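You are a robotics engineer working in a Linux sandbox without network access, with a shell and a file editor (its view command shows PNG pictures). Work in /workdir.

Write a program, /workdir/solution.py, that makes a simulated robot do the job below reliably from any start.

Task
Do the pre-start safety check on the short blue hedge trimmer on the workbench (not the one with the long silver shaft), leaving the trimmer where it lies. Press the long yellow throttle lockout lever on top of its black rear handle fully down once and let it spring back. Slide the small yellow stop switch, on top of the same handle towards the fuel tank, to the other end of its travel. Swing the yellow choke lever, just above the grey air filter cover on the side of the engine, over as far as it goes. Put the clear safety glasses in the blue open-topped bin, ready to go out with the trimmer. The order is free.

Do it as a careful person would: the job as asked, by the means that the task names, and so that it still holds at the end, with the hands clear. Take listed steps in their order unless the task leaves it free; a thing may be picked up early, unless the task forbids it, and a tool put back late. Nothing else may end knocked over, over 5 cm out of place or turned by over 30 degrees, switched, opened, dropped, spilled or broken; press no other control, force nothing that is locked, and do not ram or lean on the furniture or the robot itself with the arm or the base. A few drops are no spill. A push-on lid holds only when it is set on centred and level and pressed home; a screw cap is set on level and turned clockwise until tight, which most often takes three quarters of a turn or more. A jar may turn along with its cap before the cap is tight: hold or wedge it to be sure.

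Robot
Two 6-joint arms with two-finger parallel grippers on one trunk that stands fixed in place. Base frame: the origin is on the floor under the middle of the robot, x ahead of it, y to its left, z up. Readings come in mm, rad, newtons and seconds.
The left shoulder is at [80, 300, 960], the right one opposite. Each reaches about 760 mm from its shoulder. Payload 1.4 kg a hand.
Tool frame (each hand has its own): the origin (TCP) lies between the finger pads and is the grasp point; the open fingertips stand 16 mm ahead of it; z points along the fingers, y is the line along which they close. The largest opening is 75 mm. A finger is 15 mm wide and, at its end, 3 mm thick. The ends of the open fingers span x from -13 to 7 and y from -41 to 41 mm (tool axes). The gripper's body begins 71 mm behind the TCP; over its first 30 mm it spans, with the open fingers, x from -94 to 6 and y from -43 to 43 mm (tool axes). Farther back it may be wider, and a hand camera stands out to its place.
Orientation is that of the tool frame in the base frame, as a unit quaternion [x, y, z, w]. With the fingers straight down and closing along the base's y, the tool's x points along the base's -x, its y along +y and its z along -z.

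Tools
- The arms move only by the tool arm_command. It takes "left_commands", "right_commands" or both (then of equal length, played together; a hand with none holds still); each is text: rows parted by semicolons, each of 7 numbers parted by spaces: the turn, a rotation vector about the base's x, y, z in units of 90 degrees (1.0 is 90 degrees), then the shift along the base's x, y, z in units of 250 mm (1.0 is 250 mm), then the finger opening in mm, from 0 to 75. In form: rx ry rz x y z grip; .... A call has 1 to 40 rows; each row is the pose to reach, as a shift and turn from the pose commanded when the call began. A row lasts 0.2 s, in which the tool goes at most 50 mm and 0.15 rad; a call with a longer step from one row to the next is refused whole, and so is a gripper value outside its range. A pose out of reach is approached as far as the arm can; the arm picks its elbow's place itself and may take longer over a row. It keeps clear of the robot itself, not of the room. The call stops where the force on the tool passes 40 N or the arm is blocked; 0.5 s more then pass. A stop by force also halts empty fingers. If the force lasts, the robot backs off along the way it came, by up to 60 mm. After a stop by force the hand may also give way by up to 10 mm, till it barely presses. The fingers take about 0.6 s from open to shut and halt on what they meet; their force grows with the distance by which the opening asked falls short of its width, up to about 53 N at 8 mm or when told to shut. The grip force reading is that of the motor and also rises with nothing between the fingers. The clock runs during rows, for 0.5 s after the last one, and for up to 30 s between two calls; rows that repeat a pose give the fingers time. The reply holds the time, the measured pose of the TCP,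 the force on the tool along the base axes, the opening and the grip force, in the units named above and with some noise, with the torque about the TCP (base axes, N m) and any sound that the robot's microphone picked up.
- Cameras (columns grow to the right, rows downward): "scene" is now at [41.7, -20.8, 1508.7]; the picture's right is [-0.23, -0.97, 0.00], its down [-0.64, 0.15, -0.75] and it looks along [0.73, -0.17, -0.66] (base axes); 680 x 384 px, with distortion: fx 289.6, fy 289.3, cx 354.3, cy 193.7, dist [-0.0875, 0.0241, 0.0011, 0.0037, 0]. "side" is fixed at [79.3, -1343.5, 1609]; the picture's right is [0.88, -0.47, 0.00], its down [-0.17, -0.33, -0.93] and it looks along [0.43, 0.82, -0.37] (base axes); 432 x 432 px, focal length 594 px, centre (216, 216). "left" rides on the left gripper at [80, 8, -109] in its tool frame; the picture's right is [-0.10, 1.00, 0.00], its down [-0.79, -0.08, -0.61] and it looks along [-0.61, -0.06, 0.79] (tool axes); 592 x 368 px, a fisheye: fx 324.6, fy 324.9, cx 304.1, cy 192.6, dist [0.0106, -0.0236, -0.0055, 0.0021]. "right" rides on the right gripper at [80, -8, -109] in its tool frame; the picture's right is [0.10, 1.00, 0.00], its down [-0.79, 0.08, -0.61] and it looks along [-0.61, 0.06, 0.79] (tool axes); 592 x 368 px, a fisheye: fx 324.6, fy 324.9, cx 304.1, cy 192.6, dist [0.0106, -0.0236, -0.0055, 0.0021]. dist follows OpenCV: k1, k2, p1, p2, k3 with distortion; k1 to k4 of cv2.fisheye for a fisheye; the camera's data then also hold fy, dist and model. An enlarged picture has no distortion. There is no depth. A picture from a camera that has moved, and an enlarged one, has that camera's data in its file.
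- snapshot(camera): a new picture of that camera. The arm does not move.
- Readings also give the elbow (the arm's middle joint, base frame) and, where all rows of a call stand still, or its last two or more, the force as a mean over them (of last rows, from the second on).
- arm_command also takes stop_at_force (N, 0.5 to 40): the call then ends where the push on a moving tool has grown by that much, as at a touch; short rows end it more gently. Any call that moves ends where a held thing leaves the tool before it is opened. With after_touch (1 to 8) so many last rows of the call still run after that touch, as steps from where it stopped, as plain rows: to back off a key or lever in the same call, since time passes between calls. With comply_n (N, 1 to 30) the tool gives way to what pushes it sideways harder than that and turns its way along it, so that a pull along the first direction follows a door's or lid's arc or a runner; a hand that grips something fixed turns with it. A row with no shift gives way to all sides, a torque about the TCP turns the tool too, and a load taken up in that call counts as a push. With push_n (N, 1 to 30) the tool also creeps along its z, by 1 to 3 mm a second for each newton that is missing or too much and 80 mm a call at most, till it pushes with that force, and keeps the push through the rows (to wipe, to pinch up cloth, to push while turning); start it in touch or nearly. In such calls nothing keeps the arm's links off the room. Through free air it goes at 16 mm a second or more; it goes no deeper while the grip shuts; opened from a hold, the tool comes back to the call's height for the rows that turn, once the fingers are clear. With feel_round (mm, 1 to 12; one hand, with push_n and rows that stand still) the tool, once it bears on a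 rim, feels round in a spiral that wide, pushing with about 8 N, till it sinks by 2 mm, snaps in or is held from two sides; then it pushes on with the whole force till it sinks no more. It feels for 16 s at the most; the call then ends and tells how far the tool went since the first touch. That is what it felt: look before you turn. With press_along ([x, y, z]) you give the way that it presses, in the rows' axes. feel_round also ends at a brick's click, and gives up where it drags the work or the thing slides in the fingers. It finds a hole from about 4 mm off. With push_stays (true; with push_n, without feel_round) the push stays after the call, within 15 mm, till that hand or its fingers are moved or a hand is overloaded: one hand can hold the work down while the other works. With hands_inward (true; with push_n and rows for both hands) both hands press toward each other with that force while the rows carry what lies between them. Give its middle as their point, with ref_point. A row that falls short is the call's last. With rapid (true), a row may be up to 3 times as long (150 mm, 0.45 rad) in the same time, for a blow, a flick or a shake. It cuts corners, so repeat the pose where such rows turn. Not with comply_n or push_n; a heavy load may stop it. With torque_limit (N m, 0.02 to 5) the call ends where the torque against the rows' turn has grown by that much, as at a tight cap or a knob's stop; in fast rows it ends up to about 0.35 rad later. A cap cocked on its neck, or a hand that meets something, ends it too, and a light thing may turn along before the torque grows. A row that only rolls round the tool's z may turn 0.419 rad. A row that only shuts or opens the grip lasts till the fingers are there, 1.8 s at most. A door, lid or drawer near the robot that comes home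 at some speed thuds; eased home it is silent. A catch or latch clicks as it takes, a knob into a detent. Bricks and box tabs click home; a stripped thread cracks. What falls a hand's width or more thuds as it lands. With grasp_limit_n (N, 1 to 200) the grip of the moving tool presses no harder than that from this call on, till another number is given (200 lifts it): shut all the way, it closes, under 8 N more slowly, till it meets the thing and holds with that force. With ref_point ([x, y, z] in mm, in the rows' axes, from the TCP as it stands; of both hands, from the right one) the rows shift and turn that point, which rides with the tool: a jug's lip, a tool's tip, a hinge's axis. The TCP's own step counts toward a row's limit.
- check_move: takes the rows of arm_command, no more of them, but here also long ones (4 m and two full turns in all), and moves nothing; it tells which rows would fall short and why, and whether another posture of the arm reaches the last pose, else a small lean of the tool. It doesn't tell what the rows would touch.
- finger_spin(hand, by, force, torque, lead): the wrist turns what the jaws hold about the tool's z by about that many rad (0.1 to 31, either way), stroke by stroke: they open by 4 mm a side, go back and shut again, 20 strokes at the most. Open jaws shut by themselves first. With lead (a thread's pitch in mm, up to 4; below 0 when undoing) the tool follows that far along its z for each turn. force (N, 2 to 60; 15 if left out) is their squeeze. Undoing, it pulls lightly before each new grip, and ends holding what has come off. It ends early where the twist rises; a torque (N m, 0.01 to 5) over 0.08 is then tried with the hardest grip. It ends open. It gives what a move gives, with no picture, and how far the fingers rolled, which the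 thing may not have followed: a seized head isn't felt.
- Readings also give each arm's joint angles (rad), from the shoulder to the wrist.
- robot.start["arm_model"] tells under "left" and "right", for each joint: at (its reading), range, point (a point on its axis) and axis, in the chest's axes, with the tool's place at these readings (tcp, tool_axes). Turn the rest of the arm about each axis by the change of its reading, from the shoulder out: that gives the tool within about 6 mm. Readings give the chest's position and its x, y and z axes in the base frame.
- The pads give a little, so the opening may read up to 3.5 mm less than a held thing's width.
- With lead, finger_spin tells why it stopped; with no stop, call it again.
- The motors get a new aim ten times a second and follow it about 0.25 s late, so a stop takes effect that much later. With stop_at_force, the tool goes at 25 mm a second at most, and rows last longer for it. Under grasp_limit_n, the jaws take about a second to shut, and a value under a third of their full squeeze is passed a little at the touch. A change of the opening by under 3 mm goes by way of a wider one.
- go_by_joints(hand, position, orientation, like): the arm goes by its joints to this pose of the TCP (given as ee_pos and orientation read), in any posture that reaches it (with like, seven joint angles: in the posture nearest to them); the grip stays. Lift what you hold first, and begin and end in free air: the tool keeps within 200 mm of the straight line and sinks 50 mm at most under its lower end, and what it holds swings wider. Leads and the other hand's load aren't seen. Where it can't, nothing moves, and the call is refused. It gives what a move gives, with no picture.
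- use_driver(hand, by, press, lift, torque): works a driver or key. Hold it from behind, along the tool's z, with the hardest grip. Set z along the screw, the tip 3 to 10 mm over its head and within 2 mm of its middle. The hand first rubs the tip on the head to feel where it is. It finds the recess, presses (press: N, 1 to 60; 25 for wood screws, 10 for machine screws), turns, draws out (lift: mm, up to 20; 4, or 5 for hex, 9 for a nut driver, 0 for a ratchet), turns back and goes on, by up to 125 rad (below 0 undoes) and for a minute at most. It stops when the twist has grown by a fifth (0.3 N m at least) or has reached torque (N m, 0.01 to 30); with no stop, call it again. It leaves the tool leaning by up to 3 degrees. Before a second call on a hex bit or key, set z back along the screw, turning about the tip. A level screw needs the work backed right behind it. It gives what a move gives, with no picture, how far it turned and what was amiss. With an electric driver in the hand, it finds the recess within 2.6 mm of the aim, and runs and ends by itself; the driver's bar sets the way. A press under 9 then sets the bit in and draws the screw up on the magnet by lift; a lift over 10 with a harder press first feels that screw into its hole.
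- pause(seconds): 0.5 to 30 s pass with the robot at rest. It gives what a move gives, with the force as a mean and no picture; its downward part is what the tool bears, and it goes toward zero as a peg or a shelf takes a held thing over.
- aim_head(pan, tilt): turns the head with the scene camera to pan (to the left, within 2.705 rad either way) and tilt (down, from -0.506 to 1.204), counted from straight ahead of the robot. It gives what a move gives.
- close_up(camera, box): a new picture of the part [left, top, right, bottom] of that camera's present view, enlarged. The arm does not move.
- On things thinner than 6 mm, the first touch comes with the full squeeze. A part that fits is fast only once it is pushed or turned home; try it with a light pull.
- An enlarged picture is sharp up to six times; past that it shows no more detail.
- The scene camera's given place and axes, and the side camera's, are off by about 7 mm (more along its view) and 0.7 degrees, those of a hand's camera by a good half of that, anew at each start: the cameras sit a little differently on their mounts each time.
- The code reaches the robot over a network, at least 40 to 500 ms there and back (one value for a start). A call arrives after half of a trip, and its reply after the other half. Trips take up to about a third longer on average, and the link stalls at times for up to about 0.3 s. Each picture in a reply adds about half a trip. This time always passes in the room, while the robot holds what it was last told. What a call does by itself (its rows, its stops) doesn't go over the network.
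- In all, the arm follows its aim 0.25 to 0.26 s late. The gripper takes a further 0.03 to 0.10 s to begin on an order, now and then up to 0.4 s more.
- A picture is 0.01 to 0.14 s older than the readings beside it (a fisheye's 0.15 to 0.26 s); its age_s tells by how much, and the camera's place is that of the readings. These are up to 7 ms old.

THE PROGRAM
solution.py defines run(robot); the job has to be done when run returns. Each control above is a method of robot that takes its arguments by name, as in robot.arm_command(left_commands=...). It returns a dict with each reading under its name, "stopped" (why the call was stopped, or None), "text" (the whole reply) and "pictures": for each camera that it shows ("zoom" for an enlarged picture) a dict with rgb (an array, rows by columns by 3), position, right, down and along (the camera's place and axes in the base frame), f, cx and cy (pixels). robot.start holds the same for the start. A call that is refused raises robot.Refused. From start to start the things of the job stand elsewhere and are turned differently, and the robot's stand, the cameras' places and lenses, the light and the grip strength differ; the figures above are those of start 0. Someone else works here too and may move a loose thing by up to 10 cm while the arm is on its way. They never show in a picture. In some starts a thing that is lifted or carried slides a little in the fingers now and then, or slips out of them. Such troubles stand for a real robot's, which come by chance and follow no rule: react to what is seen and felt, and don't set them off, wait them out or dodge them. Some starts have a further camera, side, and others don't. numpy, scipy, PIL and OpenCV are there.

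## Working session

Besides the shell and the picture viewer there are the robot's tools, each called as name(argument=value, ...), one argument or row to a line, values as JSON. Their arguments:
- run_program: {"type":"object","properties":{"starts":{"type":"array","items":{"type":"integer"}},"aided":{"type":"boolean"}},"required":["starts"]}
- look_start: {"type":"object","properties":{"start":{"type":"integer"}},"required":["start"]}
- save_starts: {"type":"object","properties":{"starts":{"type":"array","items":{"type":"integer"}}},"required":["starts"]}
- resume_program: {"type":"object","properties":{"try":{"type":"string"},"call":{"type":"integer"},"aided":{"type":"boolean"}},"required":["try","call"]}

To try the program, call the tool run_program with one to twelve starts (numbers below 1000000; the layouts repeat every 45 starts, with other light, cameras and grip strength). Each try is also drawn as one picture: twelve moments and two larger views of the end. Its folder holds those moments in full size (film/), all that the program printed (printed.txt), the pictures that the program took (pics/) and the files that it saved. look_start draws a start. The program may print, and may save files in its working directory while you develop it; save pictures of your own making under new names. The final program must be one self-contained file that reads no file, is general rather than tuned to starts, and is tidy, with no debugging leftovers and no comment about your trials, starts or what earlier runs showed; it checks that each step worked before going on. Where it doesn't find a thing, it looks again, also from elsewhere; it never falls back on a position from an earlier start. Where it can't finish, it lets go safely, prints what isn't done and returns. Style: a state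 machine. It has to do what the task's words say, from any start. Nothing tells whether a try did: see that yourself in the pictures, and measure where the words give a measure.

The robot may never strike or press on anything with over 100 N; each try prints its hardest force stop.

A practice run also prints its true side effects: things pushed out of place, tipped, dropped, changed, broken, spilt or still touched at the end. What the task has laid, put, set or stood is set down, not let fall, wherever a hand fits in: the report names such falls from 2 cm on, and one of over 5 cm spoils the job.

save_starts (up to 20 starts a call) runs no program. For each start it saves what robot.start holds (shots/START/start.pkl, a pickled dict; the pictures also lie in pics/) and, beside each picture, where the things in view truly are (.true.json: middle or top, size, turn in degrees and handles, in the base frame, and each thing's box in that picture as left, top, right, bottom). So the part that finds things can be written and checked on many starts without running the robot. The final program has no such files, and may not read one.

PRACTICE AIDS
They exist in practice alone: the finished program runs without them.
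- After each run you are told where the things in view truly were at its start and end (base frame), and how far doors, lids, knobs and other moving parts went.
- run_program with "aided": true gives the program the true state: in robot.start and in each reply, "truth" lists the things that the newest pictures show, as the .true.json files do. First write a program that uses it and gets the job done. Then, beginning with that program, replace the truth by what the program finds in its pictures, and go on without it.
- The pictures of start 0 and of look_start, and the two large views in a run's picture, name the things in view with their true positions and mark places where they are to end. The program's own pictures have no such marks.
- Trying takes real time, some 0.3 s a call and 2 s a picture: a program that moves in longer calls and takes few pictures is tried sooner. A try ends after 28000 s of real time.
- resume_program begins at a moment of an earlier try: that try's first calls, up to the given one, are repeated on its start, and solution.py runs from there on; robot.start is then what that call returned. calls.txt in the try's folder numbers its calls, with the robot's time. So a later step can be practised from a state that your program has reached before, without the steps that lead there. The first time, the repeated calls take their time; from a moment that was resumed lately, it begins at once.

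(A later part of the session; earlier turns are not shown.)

run_program(
  starts=[246,247,248,249,250,251,252,253,256,261,263,265],
)

```text
start 246: the program ran to its end; ended at 183 s after 117 calls; force stops 0; side effects: none; picture: runs/043_start246/film.png
truly, at the start (base frame, mm): short hedge trimmer throttle lockout lever middle [590.0, 177.0, 1046.0], turned to -0.0 degrees (shut 0.0, open 9.0); short hedge trimmer stop switch middle [590.0, 118.0, 1065.0], slid to -0.0 (shut 0.0, open 11.0); short hedge trimmer choke lever middle [528.0, -94.0, 1065.0], turned to 0.0 degrees (shut 0.0, open 45.0); safety glasses middle [428.0, -244.0, 941.0], turned -92.0 degrees; parts bin middle [480.0, -533.0, 982.0], turned -166.0 degrees; safety glasses right temple middle [452.0, -249.0, 947.0], turned to -0.0 degrees (shut 0.0, open 88.0); safety glasses left temple middle [459.0, -241.0, 947.0], turned to -0.0 degrees (shut 0.0, open 88.0); short hedge trimmer filter cover knob middle [486.0, -88.0, 1023.0], turned to 0.0 degrees (shut 0.0, open 90.0); short hedge trimmer air filter cover middle [501.0, -88.0, 1024.0], turned to 0.0 degrees (shut 0.0, open 100.0); short hedge trimmer spark plug boot middle [555.0, -163.0, 1036.0], turned to -0.0 degrees (shut 0.0, open 38.0); short hedge trimmer throttle trigger middle [590.0, 139.0, 1012.0], turned to -0.0 degrees (shut 0.0, open 22.0); short hedge trimmer primer bulb middle [532.0, -35.0, 995.0], slid to -0.0 (shut 0.0, open 6.0); short hedge trimmer middle [592.0, -7.0, 1024.0], turned -90.0 degrees; short hedge trimmer fuel cap middle [590.0, 37.0, 1062.0], turned -90.0 degrees
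truly, at the end (base frame, mm): short hedge trimmer throttle lockout lever middle [590.0, 177.0, 1046.0], turned to -0.0 degrees (shut 0.0, open 9.0); short hedge trimmer stop switch middle [590.0, 107.0, 1067.0], slid to 11.0 (shut 0.0, open 11.0); short hedge trimmer choke lever middle [520.0, -87.0, 1065.0], turned to 45.0 degrees (shut 0.0, open 45.0); safety glasses middle [477.0, -516.0, 945.0], turned 106.0 degrees; parts bin middle [480.0, -533.0, 982.0], turned -166.0 degrees; safety glasses left temple middle [449.0, -529.0, 951.0], turned to -0.0 degrees (shut 0.0, open 88.0); safety glasses right temple middle [453.0, -518.0, 951.0], turned to 0.1 degrees (shut 0.0, open 88.0)
truly, parts that move: short hedge trimmer throttle lockout lever turns from 0 (shut) to 9 (open) degrees: -0 at the start, -0 to 9 on the way, -0 at the end; short hedge trimmer stop switch slides from 0 (shut) to 11 (open) mm: -0 at the start, -0 to 11 on the way, 11 at the end; short hedge trimmer choke lever turns from 0 (shut) to 45 (open) degrees: 0 at the start, 0 to 45 on the way, 45 at the end; safety glasses right temple turns from 0 (shut) to 88 (open) degrees: -0 at the start, -0 to 0.3 on the way, 0.1 at the end; safety glasses left temple turns from 0 (shut) to 88 (open) degrees: -0 at the start, -0 to 0.2 on the way, -0 at the end; short hedge trimmer filter cover knob turns from 0 (shut) to 90 (open) degrees: 0 at the start, 0 to 0 on the way, 0 at the end; short hedge trimmer air filter cover turns from 0 (shut) to 100 (open) degrees: 0 at the start, 0 to 0 on the way, 0 at the end; short hedge trimmer spark plug boot turns from 0 (shut) to 38 (open) degrees: -0 at the start, -0 to -0 on the way, -0 at the end
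The whole job is done.

start 247: the program ran to its end; ended at 221 s after 134 calls; force stops 0; side effects: none; picture: runs/043_start247/film.png
truly, at the start (base frame, mm): short hedge trimmer throttle lockout lever middle [590.0, 203.0, 1046.0], turned to -0.0 degrees (shut 0.0, open 9.0); short hedge trimmer stop switch middle [590.0, 144.0, 1065.0], slid to -0.0 (shut 0.0, open 11.0); short hedge trimmer choke lever middle [528.0, -68.0, 1065.0], turned to 0.0 degrees (shut 0.0, open 45.0); safety glasses middle [461.0, -247.0, 941.0], turned -90.0 degrees; parts bin middle [471.0, -534.0, 982.0], turned -43.0 degrees; safety glasses right temple middle [485.0, -251.0, 947.0], turned to -0.0 degrees (shut 0.0, open 88.0); safety glasses left temple middle [492.0, -242.0, 947.0], turned to -0.0 degrees (shut 0.0, open 88.0); short hedge trimmer filter cover knob middle [486.0, -62.0, 1023.0], turned to 0.0 degrees (shut 0.0, open 90.0); short hedge trimmer spark plug boot middle [555.0, -137.0, 1036.0], turned to -0.0 degrees (shut 0.0, open 38.0); short hedge trimmer air filter cover middle [501.0, -62.0, 1024.0], turned to 0.0 degrees (shut 0.0, open 100.0); short hedge trimmer throttle trigger middle [590.0, 165.0, 1012.0], turned to -0.0 degrees (shut 0.0, open 22.0); short hedge trimmer primer bulb middle [532.0, -9.0, 995.0], slid to -0.0 (shut 0.0, open 6.0); short hedge trimmer middle [592.0, 19.0, 1024.0], turned -90.0 degrees; short hedge trimmer fuel cap middle [590.0, 63.0, 1062.0], turned -90.0 degrees; short hedge trimmer starter handle middle [545.0, 28.0, 1123.0], slid to -0.0 (shut 0.0, open 450.0)
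truly, at the end (base frame, mm): short hedge trimmer throttle lockout lever middle [590.0, 203.0, 1046.0], turned to -0.0 degrees (shut 0.0, open 9.0); short hedge trimmer stop switch middle [590.0, 133.0, 1067.0], slid to 11.0 (shut 0.0, open 11.0); short hedge trimmer choke lever middle [520.0, -61.0, 1065.0], turned to 45.0 degrees (shut 0.0, open 45.0); safety glasses middle [459.0, -557.0, 945.0], turned 53.0 degrees; parts bin middle [471.0, -534.0, 982.0], turned -43.0 degrees
truly, parts that move: short hedge trimmer throttle lockout lever turns from 0 (shut) to 9 (open) degrees: -0 at the start, -0 to 9 on the way, -0 at the end; short hedge trimmer stop switch slides from 0 (shut) to 11 (open) mm: -0 at the start, -0 to 11 on the way, 11 at the end; short hedge trimmer choke lever turns from 0 (shut) to 45 (open) degrees: 0 at the start, 0 to 45 on the way, 45 at the end; safety glasses right temple turns from 0 (shut) to 88 (open) degrees: -0 at the start, -0 to 0.3 on the way, 0 at the end; safety glasses left temple turns from 0 (shut) to 88 (open) degrees: -0 at the start, -0 to 0.7 on the way, 0.2 at the end; short hedge trimmer filter cover knob turns from 0 (shut) to 90 (open) degrees: 0 at the start, 0 to 0 on the way, 0 at the end; short hedge trimmer spark plug boot turns from 0 (shut) to 38 (open) degrees: -0 at the start, -0 to -0 on the way, -0 at the end; short hedge trimmer air filter cover turns from 0 (shut) to 100 (open) degrees: 0 at the start, 0 to 0.2 on the way, 0.2 at the end
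Trouble: the glasses could not be recognised from the hand.
The whole job is done.

start 248: the program ran to its end; ended at 285 s after 145 calls; force stops 0; side effects: none; picture: runs/043_start248/film.png
truly, at the start (base frame, mm): short hedge trimmer throttle lockout lever middle [740.0, 298.0, 1046.0], turned to -0.0 degrees (shut 0.0, open 9.0); short hedge trimmer stop switch middle [740.0, 239.0, 1065.0], slid to -0.0 (shut 0.0, open 11.0); short hedge trimmer choke lever middle [678.0, 27.0, 1065.0], turned to 0.0 degrees (shut 0.0, open 45.0); safety glasses middle [552.0, -105.0, 941.0], turned 73.0 degrees; parts bin middle [773.0, -396.0, 982.0], turned 109.0 degrees; safety glasses left temple middle [522.0, -100.0, 947.0], turned to -0.0 degrees (shut 0.0, open 88.0); safety glasses right temple middle [531.0, -94.0, 947.0], turned to 0.0 degrees (shut 0.0, open 88.0); short hedge trimmer throttle trigger middle [740.0, 260.0, 1012.0], turned to -0.0 degrees (shut 0.0, open 22.0); short hedge trimmer primer bulb middle [682.0, 86.0, 995.0], slid to -0.0 (shut 0.0, open 6.0); short hedge trimmer filter cover knob middle [636.0, 33.0, 1023.0], turned to 0.0 degrees (shut 0.0, open 90.0); short hedge trimmer air filter cover middle [651.0, 33.0, 1024.0], turned to 0.0 degrees (shut 0.0, open 100.0); short hedge trimmer fuel cap middle [740.0, 158.0, 1062.0], turned -90.0 degrees; short hedge trimmer starter handle middle [695.0, 123.0, 1123.0], slid to -0.0 (shut 0.0, open 450.0); short hedge trimmer spark plug boot middle [705.0, -42.0, 1036.0], turned to -0.0 degrees (shut 0.0, open 38.0); short hedge trimmer middle [742.0, 114.0, 1024.0], turned -90.0 degrees
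truly, at the end (base frame, mm): short hedge trimmer throttle lockout lever middle [740.0, 298.0, 1046.0], turned to -0.0 degrees (shut 0.0, open 9.0); short hedge trimmer stop switch middle [740.0, 228.0, 1067.0], slid to 11.0 (shut 0.0, open 11.0); short hedge trimmer choke lever middle [670.0, 34.0, 1065.0], turned to 45.0 degrees (shut 0.0, open 45.0); safety glasses middle [773.0, -358.0, 944.0], turned -155.0 degrees; parts bin middle [773.0, -396.0, 982.0], turned 109.0 degrees
truly, parts that move: short hedge trimmer throttle lockout lever turns from 0 (shut) to 9 (open) degrees: -0 at the start, -0 to 9 on the way, -0 at the end; short hedge trimmer stop switch slides from 0 (shut) to 11 (open) mm: -0 at the start, -0 to 11 on the way, 11 at the end; short hedge trimmer choke lever turns from 0 (shut) to 45 (open) degrees: 0 at the start, 0 to 45 on the way, 45 at the end; safety glasses left temple turns from 0 (shut) to 88 (open) degrees: -0 at the start, -0 to 1.3 on the way, -0 at the end; safety glasses right temple turns from 0 (shut) to 88 (open) degrees: 0 at the start, 0 to 1 on the way, -0 at the end; short hedge trimmer throttle trigger turns from 0 (shut) to 22 (open) degrees: -0 at the start, -0 to -0 on the way, -0 at the end; short hedge trimmer primer bulb slides from 0 (shut) to 6 (open) mm: -0 at the start, -0 to -0 on the way, -0 at the end; short hedge trimmer filter cover knob turns from 0 (shut) to 90 (open) degrees: 0 at the start, 0 to 0 on the way, 0 at the end
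The whole job is done.

start 249: the program ran to its end; ended at 312 s after 156 calls; force stops 0; side effects: none; picture: runs/043_start249/film.png
truly, at the start (base frame, mm): short hedge trimmer throttle lockout lever middle [690.0, 263.0, 1046.0], turned to -0.0 degrees (shut 0.0, open 9.0); short hedge trimmer stop switch middle [690.0, 204.0, 1065.0], slid to -0.0 (shut 0.0, open 11.0); short hedge trimmer choke lever middle [628.0, -8.0, 1065.0], turned to 0.0 degrees (shut 0.0, open 45.0); safety glasses middle [494.0, -108.0, 941.0], turned -97.0 degrees; parts bin middle [714.0, -461.0, 982.0], turned -15.0 degrees; safety glasses right temple middle [517.0, -115.0, 947.0], turned to -0.0 degrees (shut 0.0, open 88.0); safety glasses left temple middle [525.0, -107.0, 947.0], turned to -0.0 degrees (shut 0.0, open 88.0); short hedge trimmer throttle trigger middle [690.0, 225.0, 1012.0], turned to -0.0 degrees (shut 0.0, open 22.0); short hedge trimmer primer bulb middle [632.0, 51.0, 995.0], slid to -0.0 (shut 0.0, open 6.0); short hedge trimmer spark plug boot middle [655.0, -77.0, 1036.0], turned to -0.0 degrees (shut 0.0, open 38.0); short hedge trimmer filter cover knob middle [586.0, -2.0, 1023.0], turned to 0.0 degrees (shut 0.0, open 90.0); short hedge trimmer fuel cap middle [690.0, 123.0, 1062.0], turned -90.0 degrees; short hedge trimmer air filter cover middle [601.0, -2.0, 1024.0], turned to 0.0 degrees (shut 0.0, open 100.0); short hedge trimmer starter handle middle [645.0, 88.0, 1123.0], slid to -0.0 (shut 0.0, open 450.0); short hedge trimmer middle [692.0, 79.0, 1024.0], turned -90.0 degrees
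truly, at the end (base frame, mm): short hedge trimmer throttle lockout lever middle [690.0, 263.0, 1046.0], turned to -0.0 degrees (shut 0.0, open 9.0); short hedge trimmer stop switch middle [690.0, 193.0, 1067.0], slid to 11.0 (shut 0.0, open 11.0); short hedge trimmer choke lever middle [620.0, -1.0, 1065.0], turned to 45.0 degrees (shut 0.0, open 45.0); safety glasses middle [769.0, -507.0, 944.0], turned -113.0 degrees; parts bin middle [738.0, -472.0, 982.0], turned -13.0 degrees
truly, parts that move: short hedge trimmer throttle lockout lever turns from 0 (shut) to 9 (open) degrees: -0 at the start, -0 to 9 on the way, -0 at the end; short hedge trimmer stop switch slides from 0 (shut) to 11 (open) mm: -0 at the start, -0 to 11 on the way, 11 at the end; short hedge trimmer choke lever turns from 0 (shut) to 45 (open) degrees: 0 at the start, 0 to 45 on the way, 45 at the end; safety glasses right temple turns from 0 (shut) to 88 (open) degrees: -0 at the start, -0 to 6.8 on the way, 4.9 at the end; safety glasses left temple turns from 0 (shut) to 88 (open) degrees: -0 at the start, -0 to 8 on the way, 6.7 at the end; short hedge trimmer throttle trigger turns from 0 (shut) to 22 (open) degrees: -0 at the start, -0 to -0 on the way, -0 at the end; short hedge trimmer primer bulb slides from 0 (shut) to 6 (open) mm: -0 at the start, -0 to -0 on the way, -0 at the end; short hedge trimmer spark plug boot turns from 0 (shut) to 38 (open) degrees: -0 at the start, -0 to -0 on the way, -0 at the end
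The whole job is done.

start 250: the program ran to its end; ended at 185 s after 119 calls; force stops 0; side effects: none; picture: runs/043_start250/film.png
truly, at the start (base frame, mm): short hedge trimmer throttle lockout lever middle [549.0, 270.0, 1046.0], turned to -0.0 degrees (shut 0.0, open 9.0); short hedge trimmer stop switch middle [549.0, 211.0, 1065.0], slid to -0.0 (shut 0.0, open 11.0); short hedge trimmer choke lever middle [487.0, -1.0, 1065.0], turned to 0.0 degrees (shut 0.0, open 45.0); safety glasses middle [420.0, -180.0, 941.0], turned -90.0 degrees; parts bin middle [617.0, -391.0, 982.0], turned 39.0 degrees; safety glasses right temple middle [444.0, -184.0, 947.0], turned to -0.0 degrees (shut 0.0, open 88.0); safety glasses left temple middle [451.0, -175.0, 947.0], turned to -0.0 degrees (shut 0.0, open 88.0); short hedge trimmer throttle trigger middle [549.0, 232.0, 1012.0], turned to -0.0 degrees (shut 0.0, open 22.0); short hedge trimmer primer bulb middle [491.0, 58.0, 995.0], slid to -0.0 (shut 0.0, open 6.0); short hedge trimmer spark plug boot middle [514.0, -70.0, 1036.0], turned to -0.0 degrees (shut 0.0, open 38.0); short hedge trimmer fuel cap middle [549.0, 130.0, 1062.0], turned -90.0 degrees; short hedge trimmer filter cover knob middle [445.0, 5.0, 1023.0], turned to 0.0 degrees (shut 0.0, open 90.0); short hedge trimmer air filter cover middle [460.0, 5.0, 1024.0], turned to 0.0 degrees (shut 0.0, open 100.0); short hedge trimmer starter handle middle [504.0, 95.0, 1123.0], slid to -0.0 (shut 0.0, open 450.0); short hedge trimmer middle [551.0, 86.0, 1024.0], turned -90.0 degrees
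truly, at the end (base frame, mm): short hedge trimmer throttle lockout lever middle [549.0, 270.0, 1046.0], turned to -0.0 degrees (shut 0.0, open 9.0); short hedge trimmer stop switch middle [549.0, 200.0, 1067.0], slid to 11.0 (shut 0.0, open 11.0); short hedge trimmer choke lever middle [479.0, 6.0, 1065.0], turned to 45.0 degrees (shut 0.0, open 45.0); safety glasses middle [633.0, -408.0, 945.0], turned -7.0 degrees; parts bin middle [617.0, -391.0, 982.0], turned 39.0 degrees
truly, parts that move: short hedge trimmer throttle lockout lever turns from 0 (shut) to 9 (open) degrees: -0 at the start, -0 to 9 on the way, -0 at the end; short hedge trimmer stop switch slides from 0 (shut) to 11 (open) mm: -0 at the start, -0 to 11 on the way, 11 at the end; short hedge trimmer choke lever turns from 0 (shut) to 45 (open) degrees: 0 at the start, 0 to 45 on the way, 45 at the end; safety glasses right temple turns from 0 (shut) to 88 (open) degrees: -0 at the start, -0 to -0 on the way, -0 at the end; safety glasses left temple turns from 0 (shut) to 88 (open) degrees: -0 at the start, -0 to 0.1 on the way, -0 at the end; short hedge trimmer throttle trigger turns from 0 (shut) to 22 (open) degrees: -0 at the start, -0 to -0 on the way, -0 at the end; short hedge trimmer primer bulb slides from 0 (shut) to 6 (open) mm: -0 at the start, -0 to -0 on the way, -0 at the end; short hedge trimmer spark plug boot turns from 0 (shut) to 38 (open) degrees: -0 at the start, -0 to -0 on the way, -0 at the end
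The whole job is done.

start 251: the program ran to its end; ended at 178 s after 131 calls; force stops 0; side effects: none; picture: runs/043_start251/film.png
truly, at the start (base frame, mm): short hedge trimmer throttle lockout lever middle [590.0, 224.0, 1046.0], turned to -0.0 degrees (shut 0.0, open 9.0); short hedge trimmer stop switch middle [590.0, 165.0, 1065.0], slid to -0.0 (shut 0.0, open 11.0); short hedge trimmer choke lever middle [528.0, -47.0, 1065.0], turned to 0.0 degrees (shut 0.0, open 45.0); safety glasses middle [413.0, -95.0, 941.0], turned 59.0 degrees; parts bin middle [576.0, -458.0, 982.0], turned -84.0 degrees; safety glasses left temple middle [385.0, -83.0, 947.0], turned to -0.0 degrees (shut 0.0, open 88.0); safety glasses right temple middle [395.0, -79.0, 947.0], turned to 0.0 degrees (shut 0.0, open 88.0); short hedge trimmer throttle trigger middle [590.0, 186.0, 1012.0], turned to -0.0 degrees (shut 0.0, open 22.0); short hedge trimmer spark plug boot middle [555.0, -116.0, 1036.0], turned to -0.0 degrees (shut 0.0, open 38.0); short hedge trimmer filter cover knob middle [486.0, -41.0, 1023.0], turned to 0.0 degrees (shut 0.0, open 90.0); short hedge trimmer air filter cover middle [501.0, -41.0, 1024.0], turned to 0.0 degrees (shut 0.0, open 100.0); short hedge trimmer primer bulb middle [532.0, 12.0, 995.0], slid to -0.0 (shut 0.0, open 6.0); short hedge trimmer fuel cap middle [590.0, 84.0, 1062.0], turned -90.0 degrees; short hedge trimmer middle [592.0, 40.0, 1024.0], turned -90.0 degrees; short hedge trimmer starter handle middle [545.0, 49.0, 1123.0], slid to -0.0 (shut 0.0, open 450.0)
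truly, at the end (base frame, mm): short hedge trimmer throttle lockout lever middle [590.0, 224.0, 1046.0], turned to -0.0 degrees (shut 0.0, open 9.0); short hedge trimmer stop switch middle [590.0, 154.0, 1067.0], slid to 11.0 (shut 0.0, open 11.0); short hedge trimmer choke lever middle [520.0, -40.0, 1065.0], turned to 45.0 degrees (shut 0.0, open 45.0); safety glasses middle [571.0, -475.0, 945.0], turned -6.0 degrees; parts bin middle [576.0, -458.0, 982.0], turned -84.0 degrees
truly, parts that move: short hedge trimmer throttle lockout lever turns from 0 (shut) to 9 (open) degrees: -0 at the start, -0 to 9 on the way, -0 at the end; short hedge trimmer stop switch slides from 0 (shut) to 11 (open) mm: -0 at the start, -0 to 11 on the way, 11 at the end; short hedge trimmer choke lever turns from 0 (shut) to 45 (open) degrees: 0 at the start, 0 to 45 on the way, 45 at the end; safety glasses left temple turns from 0 (shut) to 88 (open) degrees: -0 at the start, -0 to 3.2 on the way, 2.5 at the end; safety glasses right temple turns from 0 (shut) to 88 (open) degrees: 0 at the start, 0 to 3.2 on the way, 2.1 at the end; short hedge trimmer throttle trigger turns from 0 (shut) to 22 (open) degrees: -0 at the start, -0 to -0 on the way, -0 at the end; short hedge trimmer spark plug boot turns from 0 (shut) to 38 (open) degrees: -0 at the start, -0 to -0 on the way, -0 at the end; short hedge trimmer filter cover knob turns from 0 (shut) to 90 (open) degrees: 0 at the start, 0 to 0 on the way, 0 at the end
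The whole job is done.

start 252: the program ran to its end; ended at 196 s after 126 calls; force stops 0; side effects: none; picture: runs/043_start252/film.png
truly, at the start (base frame, mm): short hedge trimmer throttle lockout lever middle [590.0, 289.0, 1046.0], turned to -0.0 degrees (shut 0.0, open 9.0); short hedge trimmer stop switch middle [590.0, 230.0, 1065.0], slid to -0.0 (shut 0.0, open 11.0); short hedge trimmer choke lever middle [528.0, 18.0, 1065.0], turned to 0.0 degrees (shut 0.0, open 45.0); safety glasses middle [413.0, -141.0, 941.0], turned -73.0 degrees; parts bin middle [525.0, -398.0, 982.0], turned -94.0 degrees; safety glasses right temple middle [437.0, -138.0, 947.0], turned to -0.0 degrees (shut 0.0, open 88.0); safety glasses left temple middle [442.0, -128.0, 947.0], turned to -0.0 degrees (shut 0.0, open 88.0); short hedge trimmer throttle trigger middle [590.0, 251.0, 1012.0], turned to -0.0 degrees (shut 0.0, open 22.0); short hedge trimmer primer bulb middle [532.0, 77.0, 995.0], slid to -0.0 (shut 0.0, open 6.0); short hedge trimmer spark plug boot middle [555.0, -51.0, 1036.0], turned to -0.0 degrees (shut 0.0, open 38.0); short hedge trimmer filter cover knob middle [486.0, 24.0, 1023.0], turned to 0.0 degrees (shut 0.0, open 90.0); short hedge trimmer air filter cover middle [501.0, 24.0, 1024.0], turned to 0.0 degrees (shut 0.0, open 100.0); short hedge trimmer fuel cap middle [590.0, 149.0, 1062.0], turned -90.0 degrees; short hedge trimmer starter handle middle [545.0, 114.0, 1123.0], slid to -0.0 (shut 0.0, open 450.0); short hedge trimmer middle [592.0, 105.0, 1024.0], turned -90.0 degrees
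truly, at the end (base frame, mm): short hedge trimmer throttle lockout lever middle [590.0, 289.0, 1046.0], turned to -0.0 degrees (shut 0.0, open 9.0); short hedge trimmer stop switch middle [590.0, 219.0, 1067.0], slid to 11.0 (shut 0.0, open 11.0); short hedge trimmer choke lever middle [520.0, 25.0, 1065.0], turned to 45.0 degrees (shut 0.0, open 45.0); safety glasses middle [541.0, -397.0, 945.0], turned -1.0 degrees; parts bin middle [525.0, -398.0, 982.0], turned -94.0 degrees
truly, parts that move: short hedge trimmer throttle lockout lever turns from 0 (shut) to 9 (open) degrees: -0 at the start, -0 to 9 on the way, -0 at the end; short hedge trimmer stop switch slides from 0 (shut) to 11 (open) mm: -0 at the start, -0 to 11 on the way, 11 at the end; short hedge trimmer choke lever turns from 0 (shut) to 45 (open) degrees: 0 at the start, 0 to 45 on the way, 45 at the end; safety glasses right temple turns from 0 (shut) to 88 (open) degrees: -0 at the start, -0 to 0.1 on the way, -0 at the end; safety glasses left temple turns from 0 (shut) to 88 (open) degrees: -0 at the start, -0 to 0.1 on the way, -0 at the end; short hedge trimmer throttle trigger turns from 0 (shut) to 22 (open) degrees: -0 at the start, -0 to -0 on the way, -0 at the end; short hedge trimmer primer bulb slides from 0 (shut) to 6 (open) mm: -0 at the start, -0 to -0 on the way, -0 at the end; short hedge trimmer spark plug boot turns from 0 (shut) to 38 (open) degrees: -0 at the start, -0 to -0 on the way, -0 at the end
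Trouble: the glasses could not be recognised from the hand.
The whole job is done.

start 253: the program ran to its end; ended at 181 s after 131 calls; force stops 0; side effects: none; picture: runs/043_start253/film.png
truly, at the start (base frame, mm): short hedge trimmer throttle lockout lever middle [740.0, 337.0, 1046.0], turned to -0.0 degrees (shut 0.0, open 9.0); short hedge trimmer stop switch middle [740.0, 278.0, 1065.0], slid to -0.0 (shut 0.0, open 11.0); short hedge trimmer choke lever middle [678.0, 66.0, 1065.0], turned to 0.0 degrees (shut 0.0, open 45.0); safety glasses middle [566.0, -120.0, 941.0], turned -116.0 degrees; parts bin middle [727.0, -383.0, 982.0], turned 157.0 degrees; safety glasses right temple middle [586.0, -135.0, 947.0], turned to -0.0 degrees (shut 0.0, open 88.0); safety glasses left temple middle [596.0, -130.0, 947.0], turned to -0.0 degrees (shut 0.0, open 88.0); short hedge trimmer primer bulb middle [682.0, 125.0, 995.0], slid to -0.0 (shut 0.0, open 6.0); short hedge trimmer filter cover knob middle [636.0, 72.0, 1023.0], turned to 0.0 degrees (shut 0.0, open 90.0); short hedge trimmer throttle trigger middle [740.0, 299.0, 1012.0], turned to -0.0 degrees (shut 0.0, open 22.0); short hedge trimmer air filter cover middle [651.0, 72.0, 1024.0], turned to 0.0 degrees (shut 0.0, open 100.0); short hedge trimmer fuel cap middle [740.0, 197.0, 1062.0], turned -90.0 degrees; short hedge trimmer starter handle middle [695.0, 162.0, 1123.0], slid to -0.0 (shut 0.0, open 450.0); short hedge trimmer middle [742.0, 153.0, 1024.0], turned -90.0 degrees
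truly, at the end (base frame, mm): short hedge trimmer throttle lockout lever middle [740.0, 337.0, 1046.0], turned to -0.0 degrees (shut 0.0, open 9.0); short hedge trimmer stop switch middle [740.0, 267.0, 1067.0], slid to 11.0 (shut 0.0, open 11.0); short hedge trimmer choke lever middle [670.0, 73.0, 1065.0], turned to 45.0 degrees (shut 0.0, open 45.0); safety glasses middle [727.0, -415.0, 944.0], turned -68.0 degrees; parts bin middle [727.0, -383.0, 982.0], turned 157.0 degrees
truly, parts that move: short hedge trimmer throttle lockout lever turns from 0 (shut) to 9 (open) degrees: -0 at the start, -0 to 9 on the way, -0 at the end; short hedge trimmer stop switch slides from 0 (shut) to 11 (open) mm: -0 at the start, -0 to 11 on the way, 11 at the end; short hedge trimmer choke lever turns from 0 (shut) to 45 (open) degrees: 0 at the start, 0 to 45 on the way, 45 at the end; safety glasses right temple turns from 0 (shut) to 88 (open) degrees: -0 at the start, -0 to -0 on the way, -0 at the end; safety glasses left temple turns from 0 (shut) to 88 (open) degrees: -0 at the start, -0 to 0.2 on the way, -0 at the end; short hedge trimmer primer bulb slides from 0 (shut) to 6 (open) mm: -0 at the start, -0 to -0 on the way, -0 at the end; short hedge trimmer filter cover knob turns from 0 (shut) to 90 (open) degrees: 0 at the start, 0 to 0 on the way, 0 at the end; short hedge trimmer throttle trigger turns from 0 (shut) to 22 (open) degrees: -0 at the start, -0 to -0 on the way, -0 at the end
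Trouble: the glasses could not be recognised from the hand.
The whole job is done.

start 256: the program ran to its end; ended at 1113 s after 457 calls; force stops 0; side effects: safety glasses was let fall 4 cm into its place; picture: runs/043_start256/film.png
truly, at the start (base frame, mm): short hedge trimmer throttle lockout lever middle [740.0, 143.0, 1046.0], turned to -0.0 degrees (shut 0.0, open 9.0); short hedge trimmer stop switch middle [740.0, 84.0, 1065.0], slid to -0.0 (shut 0.0, open 11.0); short hedge trimmer choke lever middle [678.0, -128.0, 1065.0], turned to 0.0 degrees (shut 0.0, open 45.0); safety glasses middle [557.0, -389.0, 941.0], turned -103.0 degrees; parts bin middle [734.0, -474.0, 982.0], turned -173.0 degrees; safety glasses right temple middle [579.0, -399.0, 947.0], turned to -0.0 degrees (shut 0.0, open 88.0); safety glasses left temple middle [588.0, -392.0, 947.0], turned to -0.0 degrees (shut 0.0, open 88.0); short hedge trimmer filter cover knob middle [636.0, -122.0, 1023.0], turned to 0.0 degrees (shut 0.0, open 90.0); short hedge trimmer air filter cover middle [651.0, -122.0, 1024.0], turned to 0.0 degrees (shut 0.0, open 100.0); short hedge trimmer spark plug boot middle [705.0, -197.0, 1036.0], turned to -0.0 degrees (shut 0.0, open 38.0); short hedge trimmer primer bulb middle [682.0, -69.0, 995.0], slid to -0.0 (shut 0.0, open 6.0); short hedge trimmer throttle trigger middle [740.0, 105.0, 1012.0], turned to -0.0 degrees (shut 0.0, open 22.0); short hedge trimmer middle [742.0, -41.0, 1024.0], turned -90.0 degrees
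truly, at the end (base frame, mm): short hedge trimmer throttle lockout lever middle [740.0, 143.0, 1046.0], turned to -0.0 degrees (shut 0.0, open 9.0); short hedge trimmer stop switch middle [740.0, 73.0, 1067.0], slid to 11.0 (shut 0.0, open 11.0); short hedge trimmer choke lever middle [670.0, -121.0, 1065.0], turned to 45.0 degrees (shut 0.0, open 45.0); safety glasses middle [707.0, -476.0, 944.0], turned -69.0 degrees; parts bin middle [734.0, -474.0, 982.0], turned -173.0 degrees
truly, parts that move: short hedge trimmer throttle lockout lever turns from 0 (shut) to 9 (open) degrees: -0 at the start, -0 to 9 on the way, -0 at the end; short hedge trimmer stop switch slides from 0 (shut) to 11 (open) mm: -0 at the start, -0 to 11 on the way, 11 at the end; short hedge trimmer choke lever turns from 0 (shut) to 45 (open) degrees: 0 at the start, 0 to 45 on the way, 45 at the end; safety glasses right temple turns from 0 (shut) to 88 (open) degrees: -0 at the start, -0 to -0 on the way, -0 at the end; safety glasses left temple turns from 0 (shut) to 88 (open) degrees: -0 at the start, -0 to -0 on the way, -0 at the end; short hedge trimmer filter cover knob turns from 0 (shut) to 90 (open) degrees: 0 at the start, 0 to 0 on the way, 0 at the end; short hedge trimmer air filter cover turns from 0 (shut) to 100 (open) degrees: 0 at the start, 0 to 0.4 on the way, 0.4 at the end; short hedge trimmer spark plug boot turns from 0 (shut) to 38 (open) degrees: -0 at the start, -0 to -0 on the way, -0 at the end
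Trouble: the glasses are not seen in the bin.
Trouble: there is no way to take the glasses to the bin.
Trouble: there is no way to take the glasses to the bin.
Trouble: there is no way to take the glasses to the bin.
Trouble: there is no way to take the glasses to the bin.
Trouble: there is no way to take the glasses to the bin.
Trouble: there is no way to take the glasses to the bin.
Trouble: there is no way to take the glasses to the bin.
Not done: putting the safety glasses in the bin.

start 261: the program ran to its end; ended at 275 s after 172 calls; force stops 0; side effects: none; picture: runs/043_start261/film.png
truly, at the start (base frame, mm): short hedge trimmer throttle lockout lever middle [740.0, 338.0, 1046.0], turned to -0.0 degrees (shut 0.0, open 9.0); short hedge trimmer stop switch middle [740.0, 279.0, 1065.0], slid to -0.0 (shut 0.0, open 11.0); short hedge trimmer choke lever middle [678.0, 67.0, 1065.0], turned to 0.0 degrees (shut 0.0, open 45.0); safety glasses middle [549.0, 10.0, 941.0], turned 103.0 degrees; parts bin middle [751.0, -378.0, 982.0], turned -146.0 degrees; safety glasses right temple middle [525.0, 9.0, 947.0], turned to -0.0 degrees (shut 0.0, open 88.0); safety glasses left temple middle [520.0, -1.0, 947.0], turned to 0.0 degrees (shut 0.0, open 88.0); short hedge trimmer primer bulb middle [682.0, 126.0, 995.0], slid to -0.0 (shut 0.0, open 6.0); short hedge trimmer filter cover knob middle [636.0, 73.0, 1023.0], turned to 0.0 degrees (shut 0.0, open 90.0); short hedge trimmer throttle trigger middle [740.0, 300.0, 1012.0], turned to -0.0 degrees (shut 0.0, open 22.0); short hedge trimmer air filter cover middle [651.0, 73.0, 1024.0], turned to 0.0 degrees (shut 0.0, open 100.0); short hedge trimmer fuel cap middle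 [740.0, 198.0, 1062.0], turned -90.0 degrees; short hedge trimmer starter handle middle [695.0, 163.0, 1123.0], slid to -0.0 (shut 0.0, open 450.0); short hedge trimmer middle [742.0, 154.0, 1024.0], turned -90.0 degrees
truly, at the end (base frame, mm): short hedge trimmer throttle lockout lever middle [740.0, 338.0, 1046.0], turned to -0.0 degrees (shut 0.0, open 9.0); short hedge trimmer stop switch middle [740.0, 268.0, 1067.0], slid to 11.0 (shut 0.0, open 11.0); short hedge trimmer choke lever middle [670.0, 74.0, 1065.0], turned to 45.0 degrees (shut 0.0, open 45.0); safety glasses middle [747.0, -357.0, 950.0], turned -130.0 degrees; parts bin middle [751.0, -378.0, 982.0], turned -146.0 degrees
truly, parts that move: short hedge trimmer throttle lockout lever turns from 0 (shut) to 9 (open) degrees: -0 at the start, -0 to 9 on the way, -0 at the end; short hedge trimmer stop switch slides from 0 (shut) to 11 (open) mm: -0 at the start, -0 to 11 on the way, 11 at the end; short hedge trimmer choke lever turns from 0 (shut) to 45 (open) degrees: 0 at the start, 0 to 45 on the way, 45 at the end; safety glasses right temple turns from 0 (shut) to 88 (open) degrees: -0 at the start, -0 to 0.3 on the way, -0 at the end; safety glasses left temple turns from 0 (shut) to 88 (open) degrees: 0 at the start, 0 to 5.6 on the way, 2.9 at the end; short hedge trimmer primer bulb slides from 0 (shut) to 6 (open) mm: -0 at the start, -0 to -0 on the way, -0 at the end; short hedge trimmer filter cover knob turns from 0 (shut) to 90 (open) degrees: 0 at the start, 0 to 0 on the way, 0 at the end; short hedge trimmer throttle trigger turns from 0 (shut) to 22 (open) degrees: -0 at the start, -0 to -0 on the way, -0 at the end
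The whole job is done.

start 263: the program ran to its end; ended at 289 s after 152 calls; force stops 0; side effects: none; picture: runs/043_start263/film.png
truly, at the start (base frame, mm): short hedge trimmer throttle lockout lever middle [525.0, 320.0, 1046.0], turned to -0.0 degrees (shut 0.0, open 9.0); short hedge trimmer stop switch middle [525.0, 261.0, 1065.0], slid to -0.0 (shut 0.0, open 11.0); short hedge trimmer choke lever middle [463.0, 49.0, 1065.0], turned to 0.0 degrees (shut 0.0, open 45.0); safety glasses middle [435.0, -178.0, 941.0], turned -5.0 degrees; parts bin middle [535.0, -354.0, 982.0], turned 88.0 degrees; short hedge trimmer throttle trigger middle [525.0, 282.0, 1012.0], turned to -0.0 degrees (shut 0.0, open 22.0); short hedge trimmer starter handle middle [480.0, 145.0, 1123.0], slid to -0.0 (shut 0.0, open 450.0); short hedge trimmer fuel cap middle [525.0, 180.0, 1062.0], turned -90.0 degrees; short hedge trimmer filter cover knob middle [421.0, 55.0, 1023.0], turned to 0.0 degrees (shut 0.0, open 90.0); short hedge trimmer air filter cover middle [436.0, 55.0, 1024.0], turned to 0.0 degrees (shut 0.0, open 100.0); short hedge trimmer middle [527.0, 136.0, 1024.0], turned -90.0 degrees; short hedge trimmer spark plug boot middle [490.0, -20.0, 1036.0], turned to -0.0 degrees (shut 0.0, open 38.0); safety glasses right temple middle [441.0, -154.0, 947.0], turned to -0.0 degrees (shut 0.0, open 88.0); safety glasses left temple middle [433.0, -147.0, 947.0], turned to -0.0 degrees (shut 0.0, open 88.0)
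truly, at the end (base frame, mm): short hedge trimmer throttle lockout lever middle [525.0, 320.0, 1046.0], turned to -0.0 degrees (shut 0.0, open 9.0); short hedge trimmer stop switch middle [525.0, 250.0, 1067.0], slid to 11.0 (shut 0.0, open 11.0); short hedge trimmer choke lever middle [455.0, 56.0, 1065.0], turned to 45.0 degrees (shut 0.0, open 45.0); safety glasses middle [566.0, -353.0, 945.0], turned -2.0 degrees; parts bin middle [535.0, -354.0, 982.0], turned 88.0 degrees
truly, parts that move: short hedge trimmer throttle lockout lever turns from 0 (shut) to 9 (open) degrees: -0 at the start, -0 to 9 on the way, -0 at the end; short hedge trimmer stop switch slides from 0 (shut) to 11 (open) mm: -0 at the start, -0 to 11 on the way, 11 at the end; short hedge trimmer choke lever turns from 0 (shut) to 45 (open) degrees: 0 at the start, 0 to 45 on the way, 45 at the end; short hedge trimmer throttle trigger turns from 0 (shut) to 22 (open) degrees: -0 at the start, -0 to -0 on the way, -0 at the end; short hedge trimmer starter handle slides from 0 (shut) to 450 (open) mm: -0 at the start, -0 to -0 on the way, -0 at the end; short hedge trimmer filter cover knob turns from 0 (shut) to 90 (open) degrees: 0 at the start, 0 to 0 on the way, 0 at the end; short hedge trimmer air filter cover turns from 0 (shut) to 100 (open) degrees: 0 at the start, 0 to 0.5 on the way, 0.2 at the end; short hedge trimmer spark plug boot turns from 0 (shut) to 38 (open) degrees: -0 at the start, -0 to -0 on the way, -0 at the end
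The whole job is done.

start 265: the program ran to its end; ended at 177 s after 127 calls; force stops 0; side effects: none; picture: runs/043_start265/film.png
truly, at the start (base frame, mm): short hedge trimmer throttle lockout lever middle [590.0, 358.0, 1046.0], turned to -0.0 degrees (shut 0.0, open 9.0); short hedge trimmer stop switch middle [590.0, 299.0, 1065.0], slid to -0.0 (shut 0.0, open 11.0); short hedge trimmer choke lever middle [528.0, 87.0, 1065.0], turned to 0.0 degrees (shut 0.0, open 45.0); safety glasses middle [564.0, -145.0, 941.0], turned -179.0 degrees; parts bin middle [579.0, -320.0, 982.0], turned -60.0 degrees; safety glasses right temple middle [560.0, -169.0, 947.0], turned to -0.0 degrees (shut 0.0, open 88.0); safety glasses left temple middle [569.0, -176.0, 947.0], turned to -0.0 degrees (shut 0.0, open 88.0); short hedge trimmer primer bulb middle [532.0, 146.0, 995.0], slid to -0.0 (shut 0.0, open 6.0); short hedge trimmer filter cover knob middle [486.0, 93.0, 1023.0], turned to 0.0 degrees (shut 0.0, open 90.0); short hedge trimmer throttle trigger middle [590.0, 320.0, 1012.0], turned to -0.0 degrees (shut 0.0, open 22.0); short hedge trimmer air filter cover middle [501.0, 93.0, 1024.0], turned to 0.0 degrees (shut 0.0, open 100.0); short hedge trimmer fuel cap middle [590.0, 218.0, 1062.0], turned -90.0 degrees; short hedge trimmer starter handle middle [545.0, 183.0, 1123.0], slid to -0.0 (shut 0.0, open 450.0); short hedge trimmer middle [592.0, 174.0, 1024.0], turned -90.0 degrees; short hedge trimmer spark plug boot middle [555.0, 18.0, 1036.0], turned to -0.0 degrees (shut 0.0, open 38.0)
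truly, at the end (base frame, mm): short hedge trimmer throttle lockout lever middle [590.0, 358.0, 1046.0], turned to -0.0 degrees (shut 0.0, open 9.0); short hedge trimmer stop switch middle [590.0, 288.0, 1067.0], slid to 11.0 (shut 0.0, open 11.0); short hedge trimmer choke lever middle [520.0, 94.0, 1065.0], turned to 45.0 degrees (shut 0.0, open 45.0); safety glasses middle [579.0, -327.0, 945.0], turned -145.0 degrees; parts bin middle [579.0, -320.0, 982.0], turned -60.0 degrees
truly, parts that move: short hedge trimmer throttle lockout lever turns from 0 (shut) to 9 (open) degrees: -0 at the start, -0 to 9 on the way, -0 at the end; short hedge trimmer stop switch slides from 0 (shut) to 11 (open) mm: -0 at the start, -0 to 11 on the way, 11 at the end; short hedge trimmer choke lever turns from 0 (shut) to 45 (open) degrees: 0 at the start, 0 to 45 on the way, 45 at the end; safety glasses right temple turns from 0 (shut) to 88 (open) degrees: -0 at the start, -0 to 0.6 on the way, 0.4 at the end; safety glasses left temple turns from 0 (shut) to 88 (open) degrees: -0 at the start, -0 to 2 on the way, -0 at the end; short hedge trimmer primer bulb slides from 0 (shut) to 6 (open) mm: -0 at the start, -0 to -0 on the way, -0 at the end; short hedge trimmer filter cover knob turns from 0 (shut) to 90 (open) degrees: 0 at the start, 0 to 0 on the way, 0 at the end; short hedge trimmer throttle trigger turns from 0 (shut) to 22 (open) degrees: -0 at the start, -0 to -0 on the way, -0 at the end
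The whole job is done.
```

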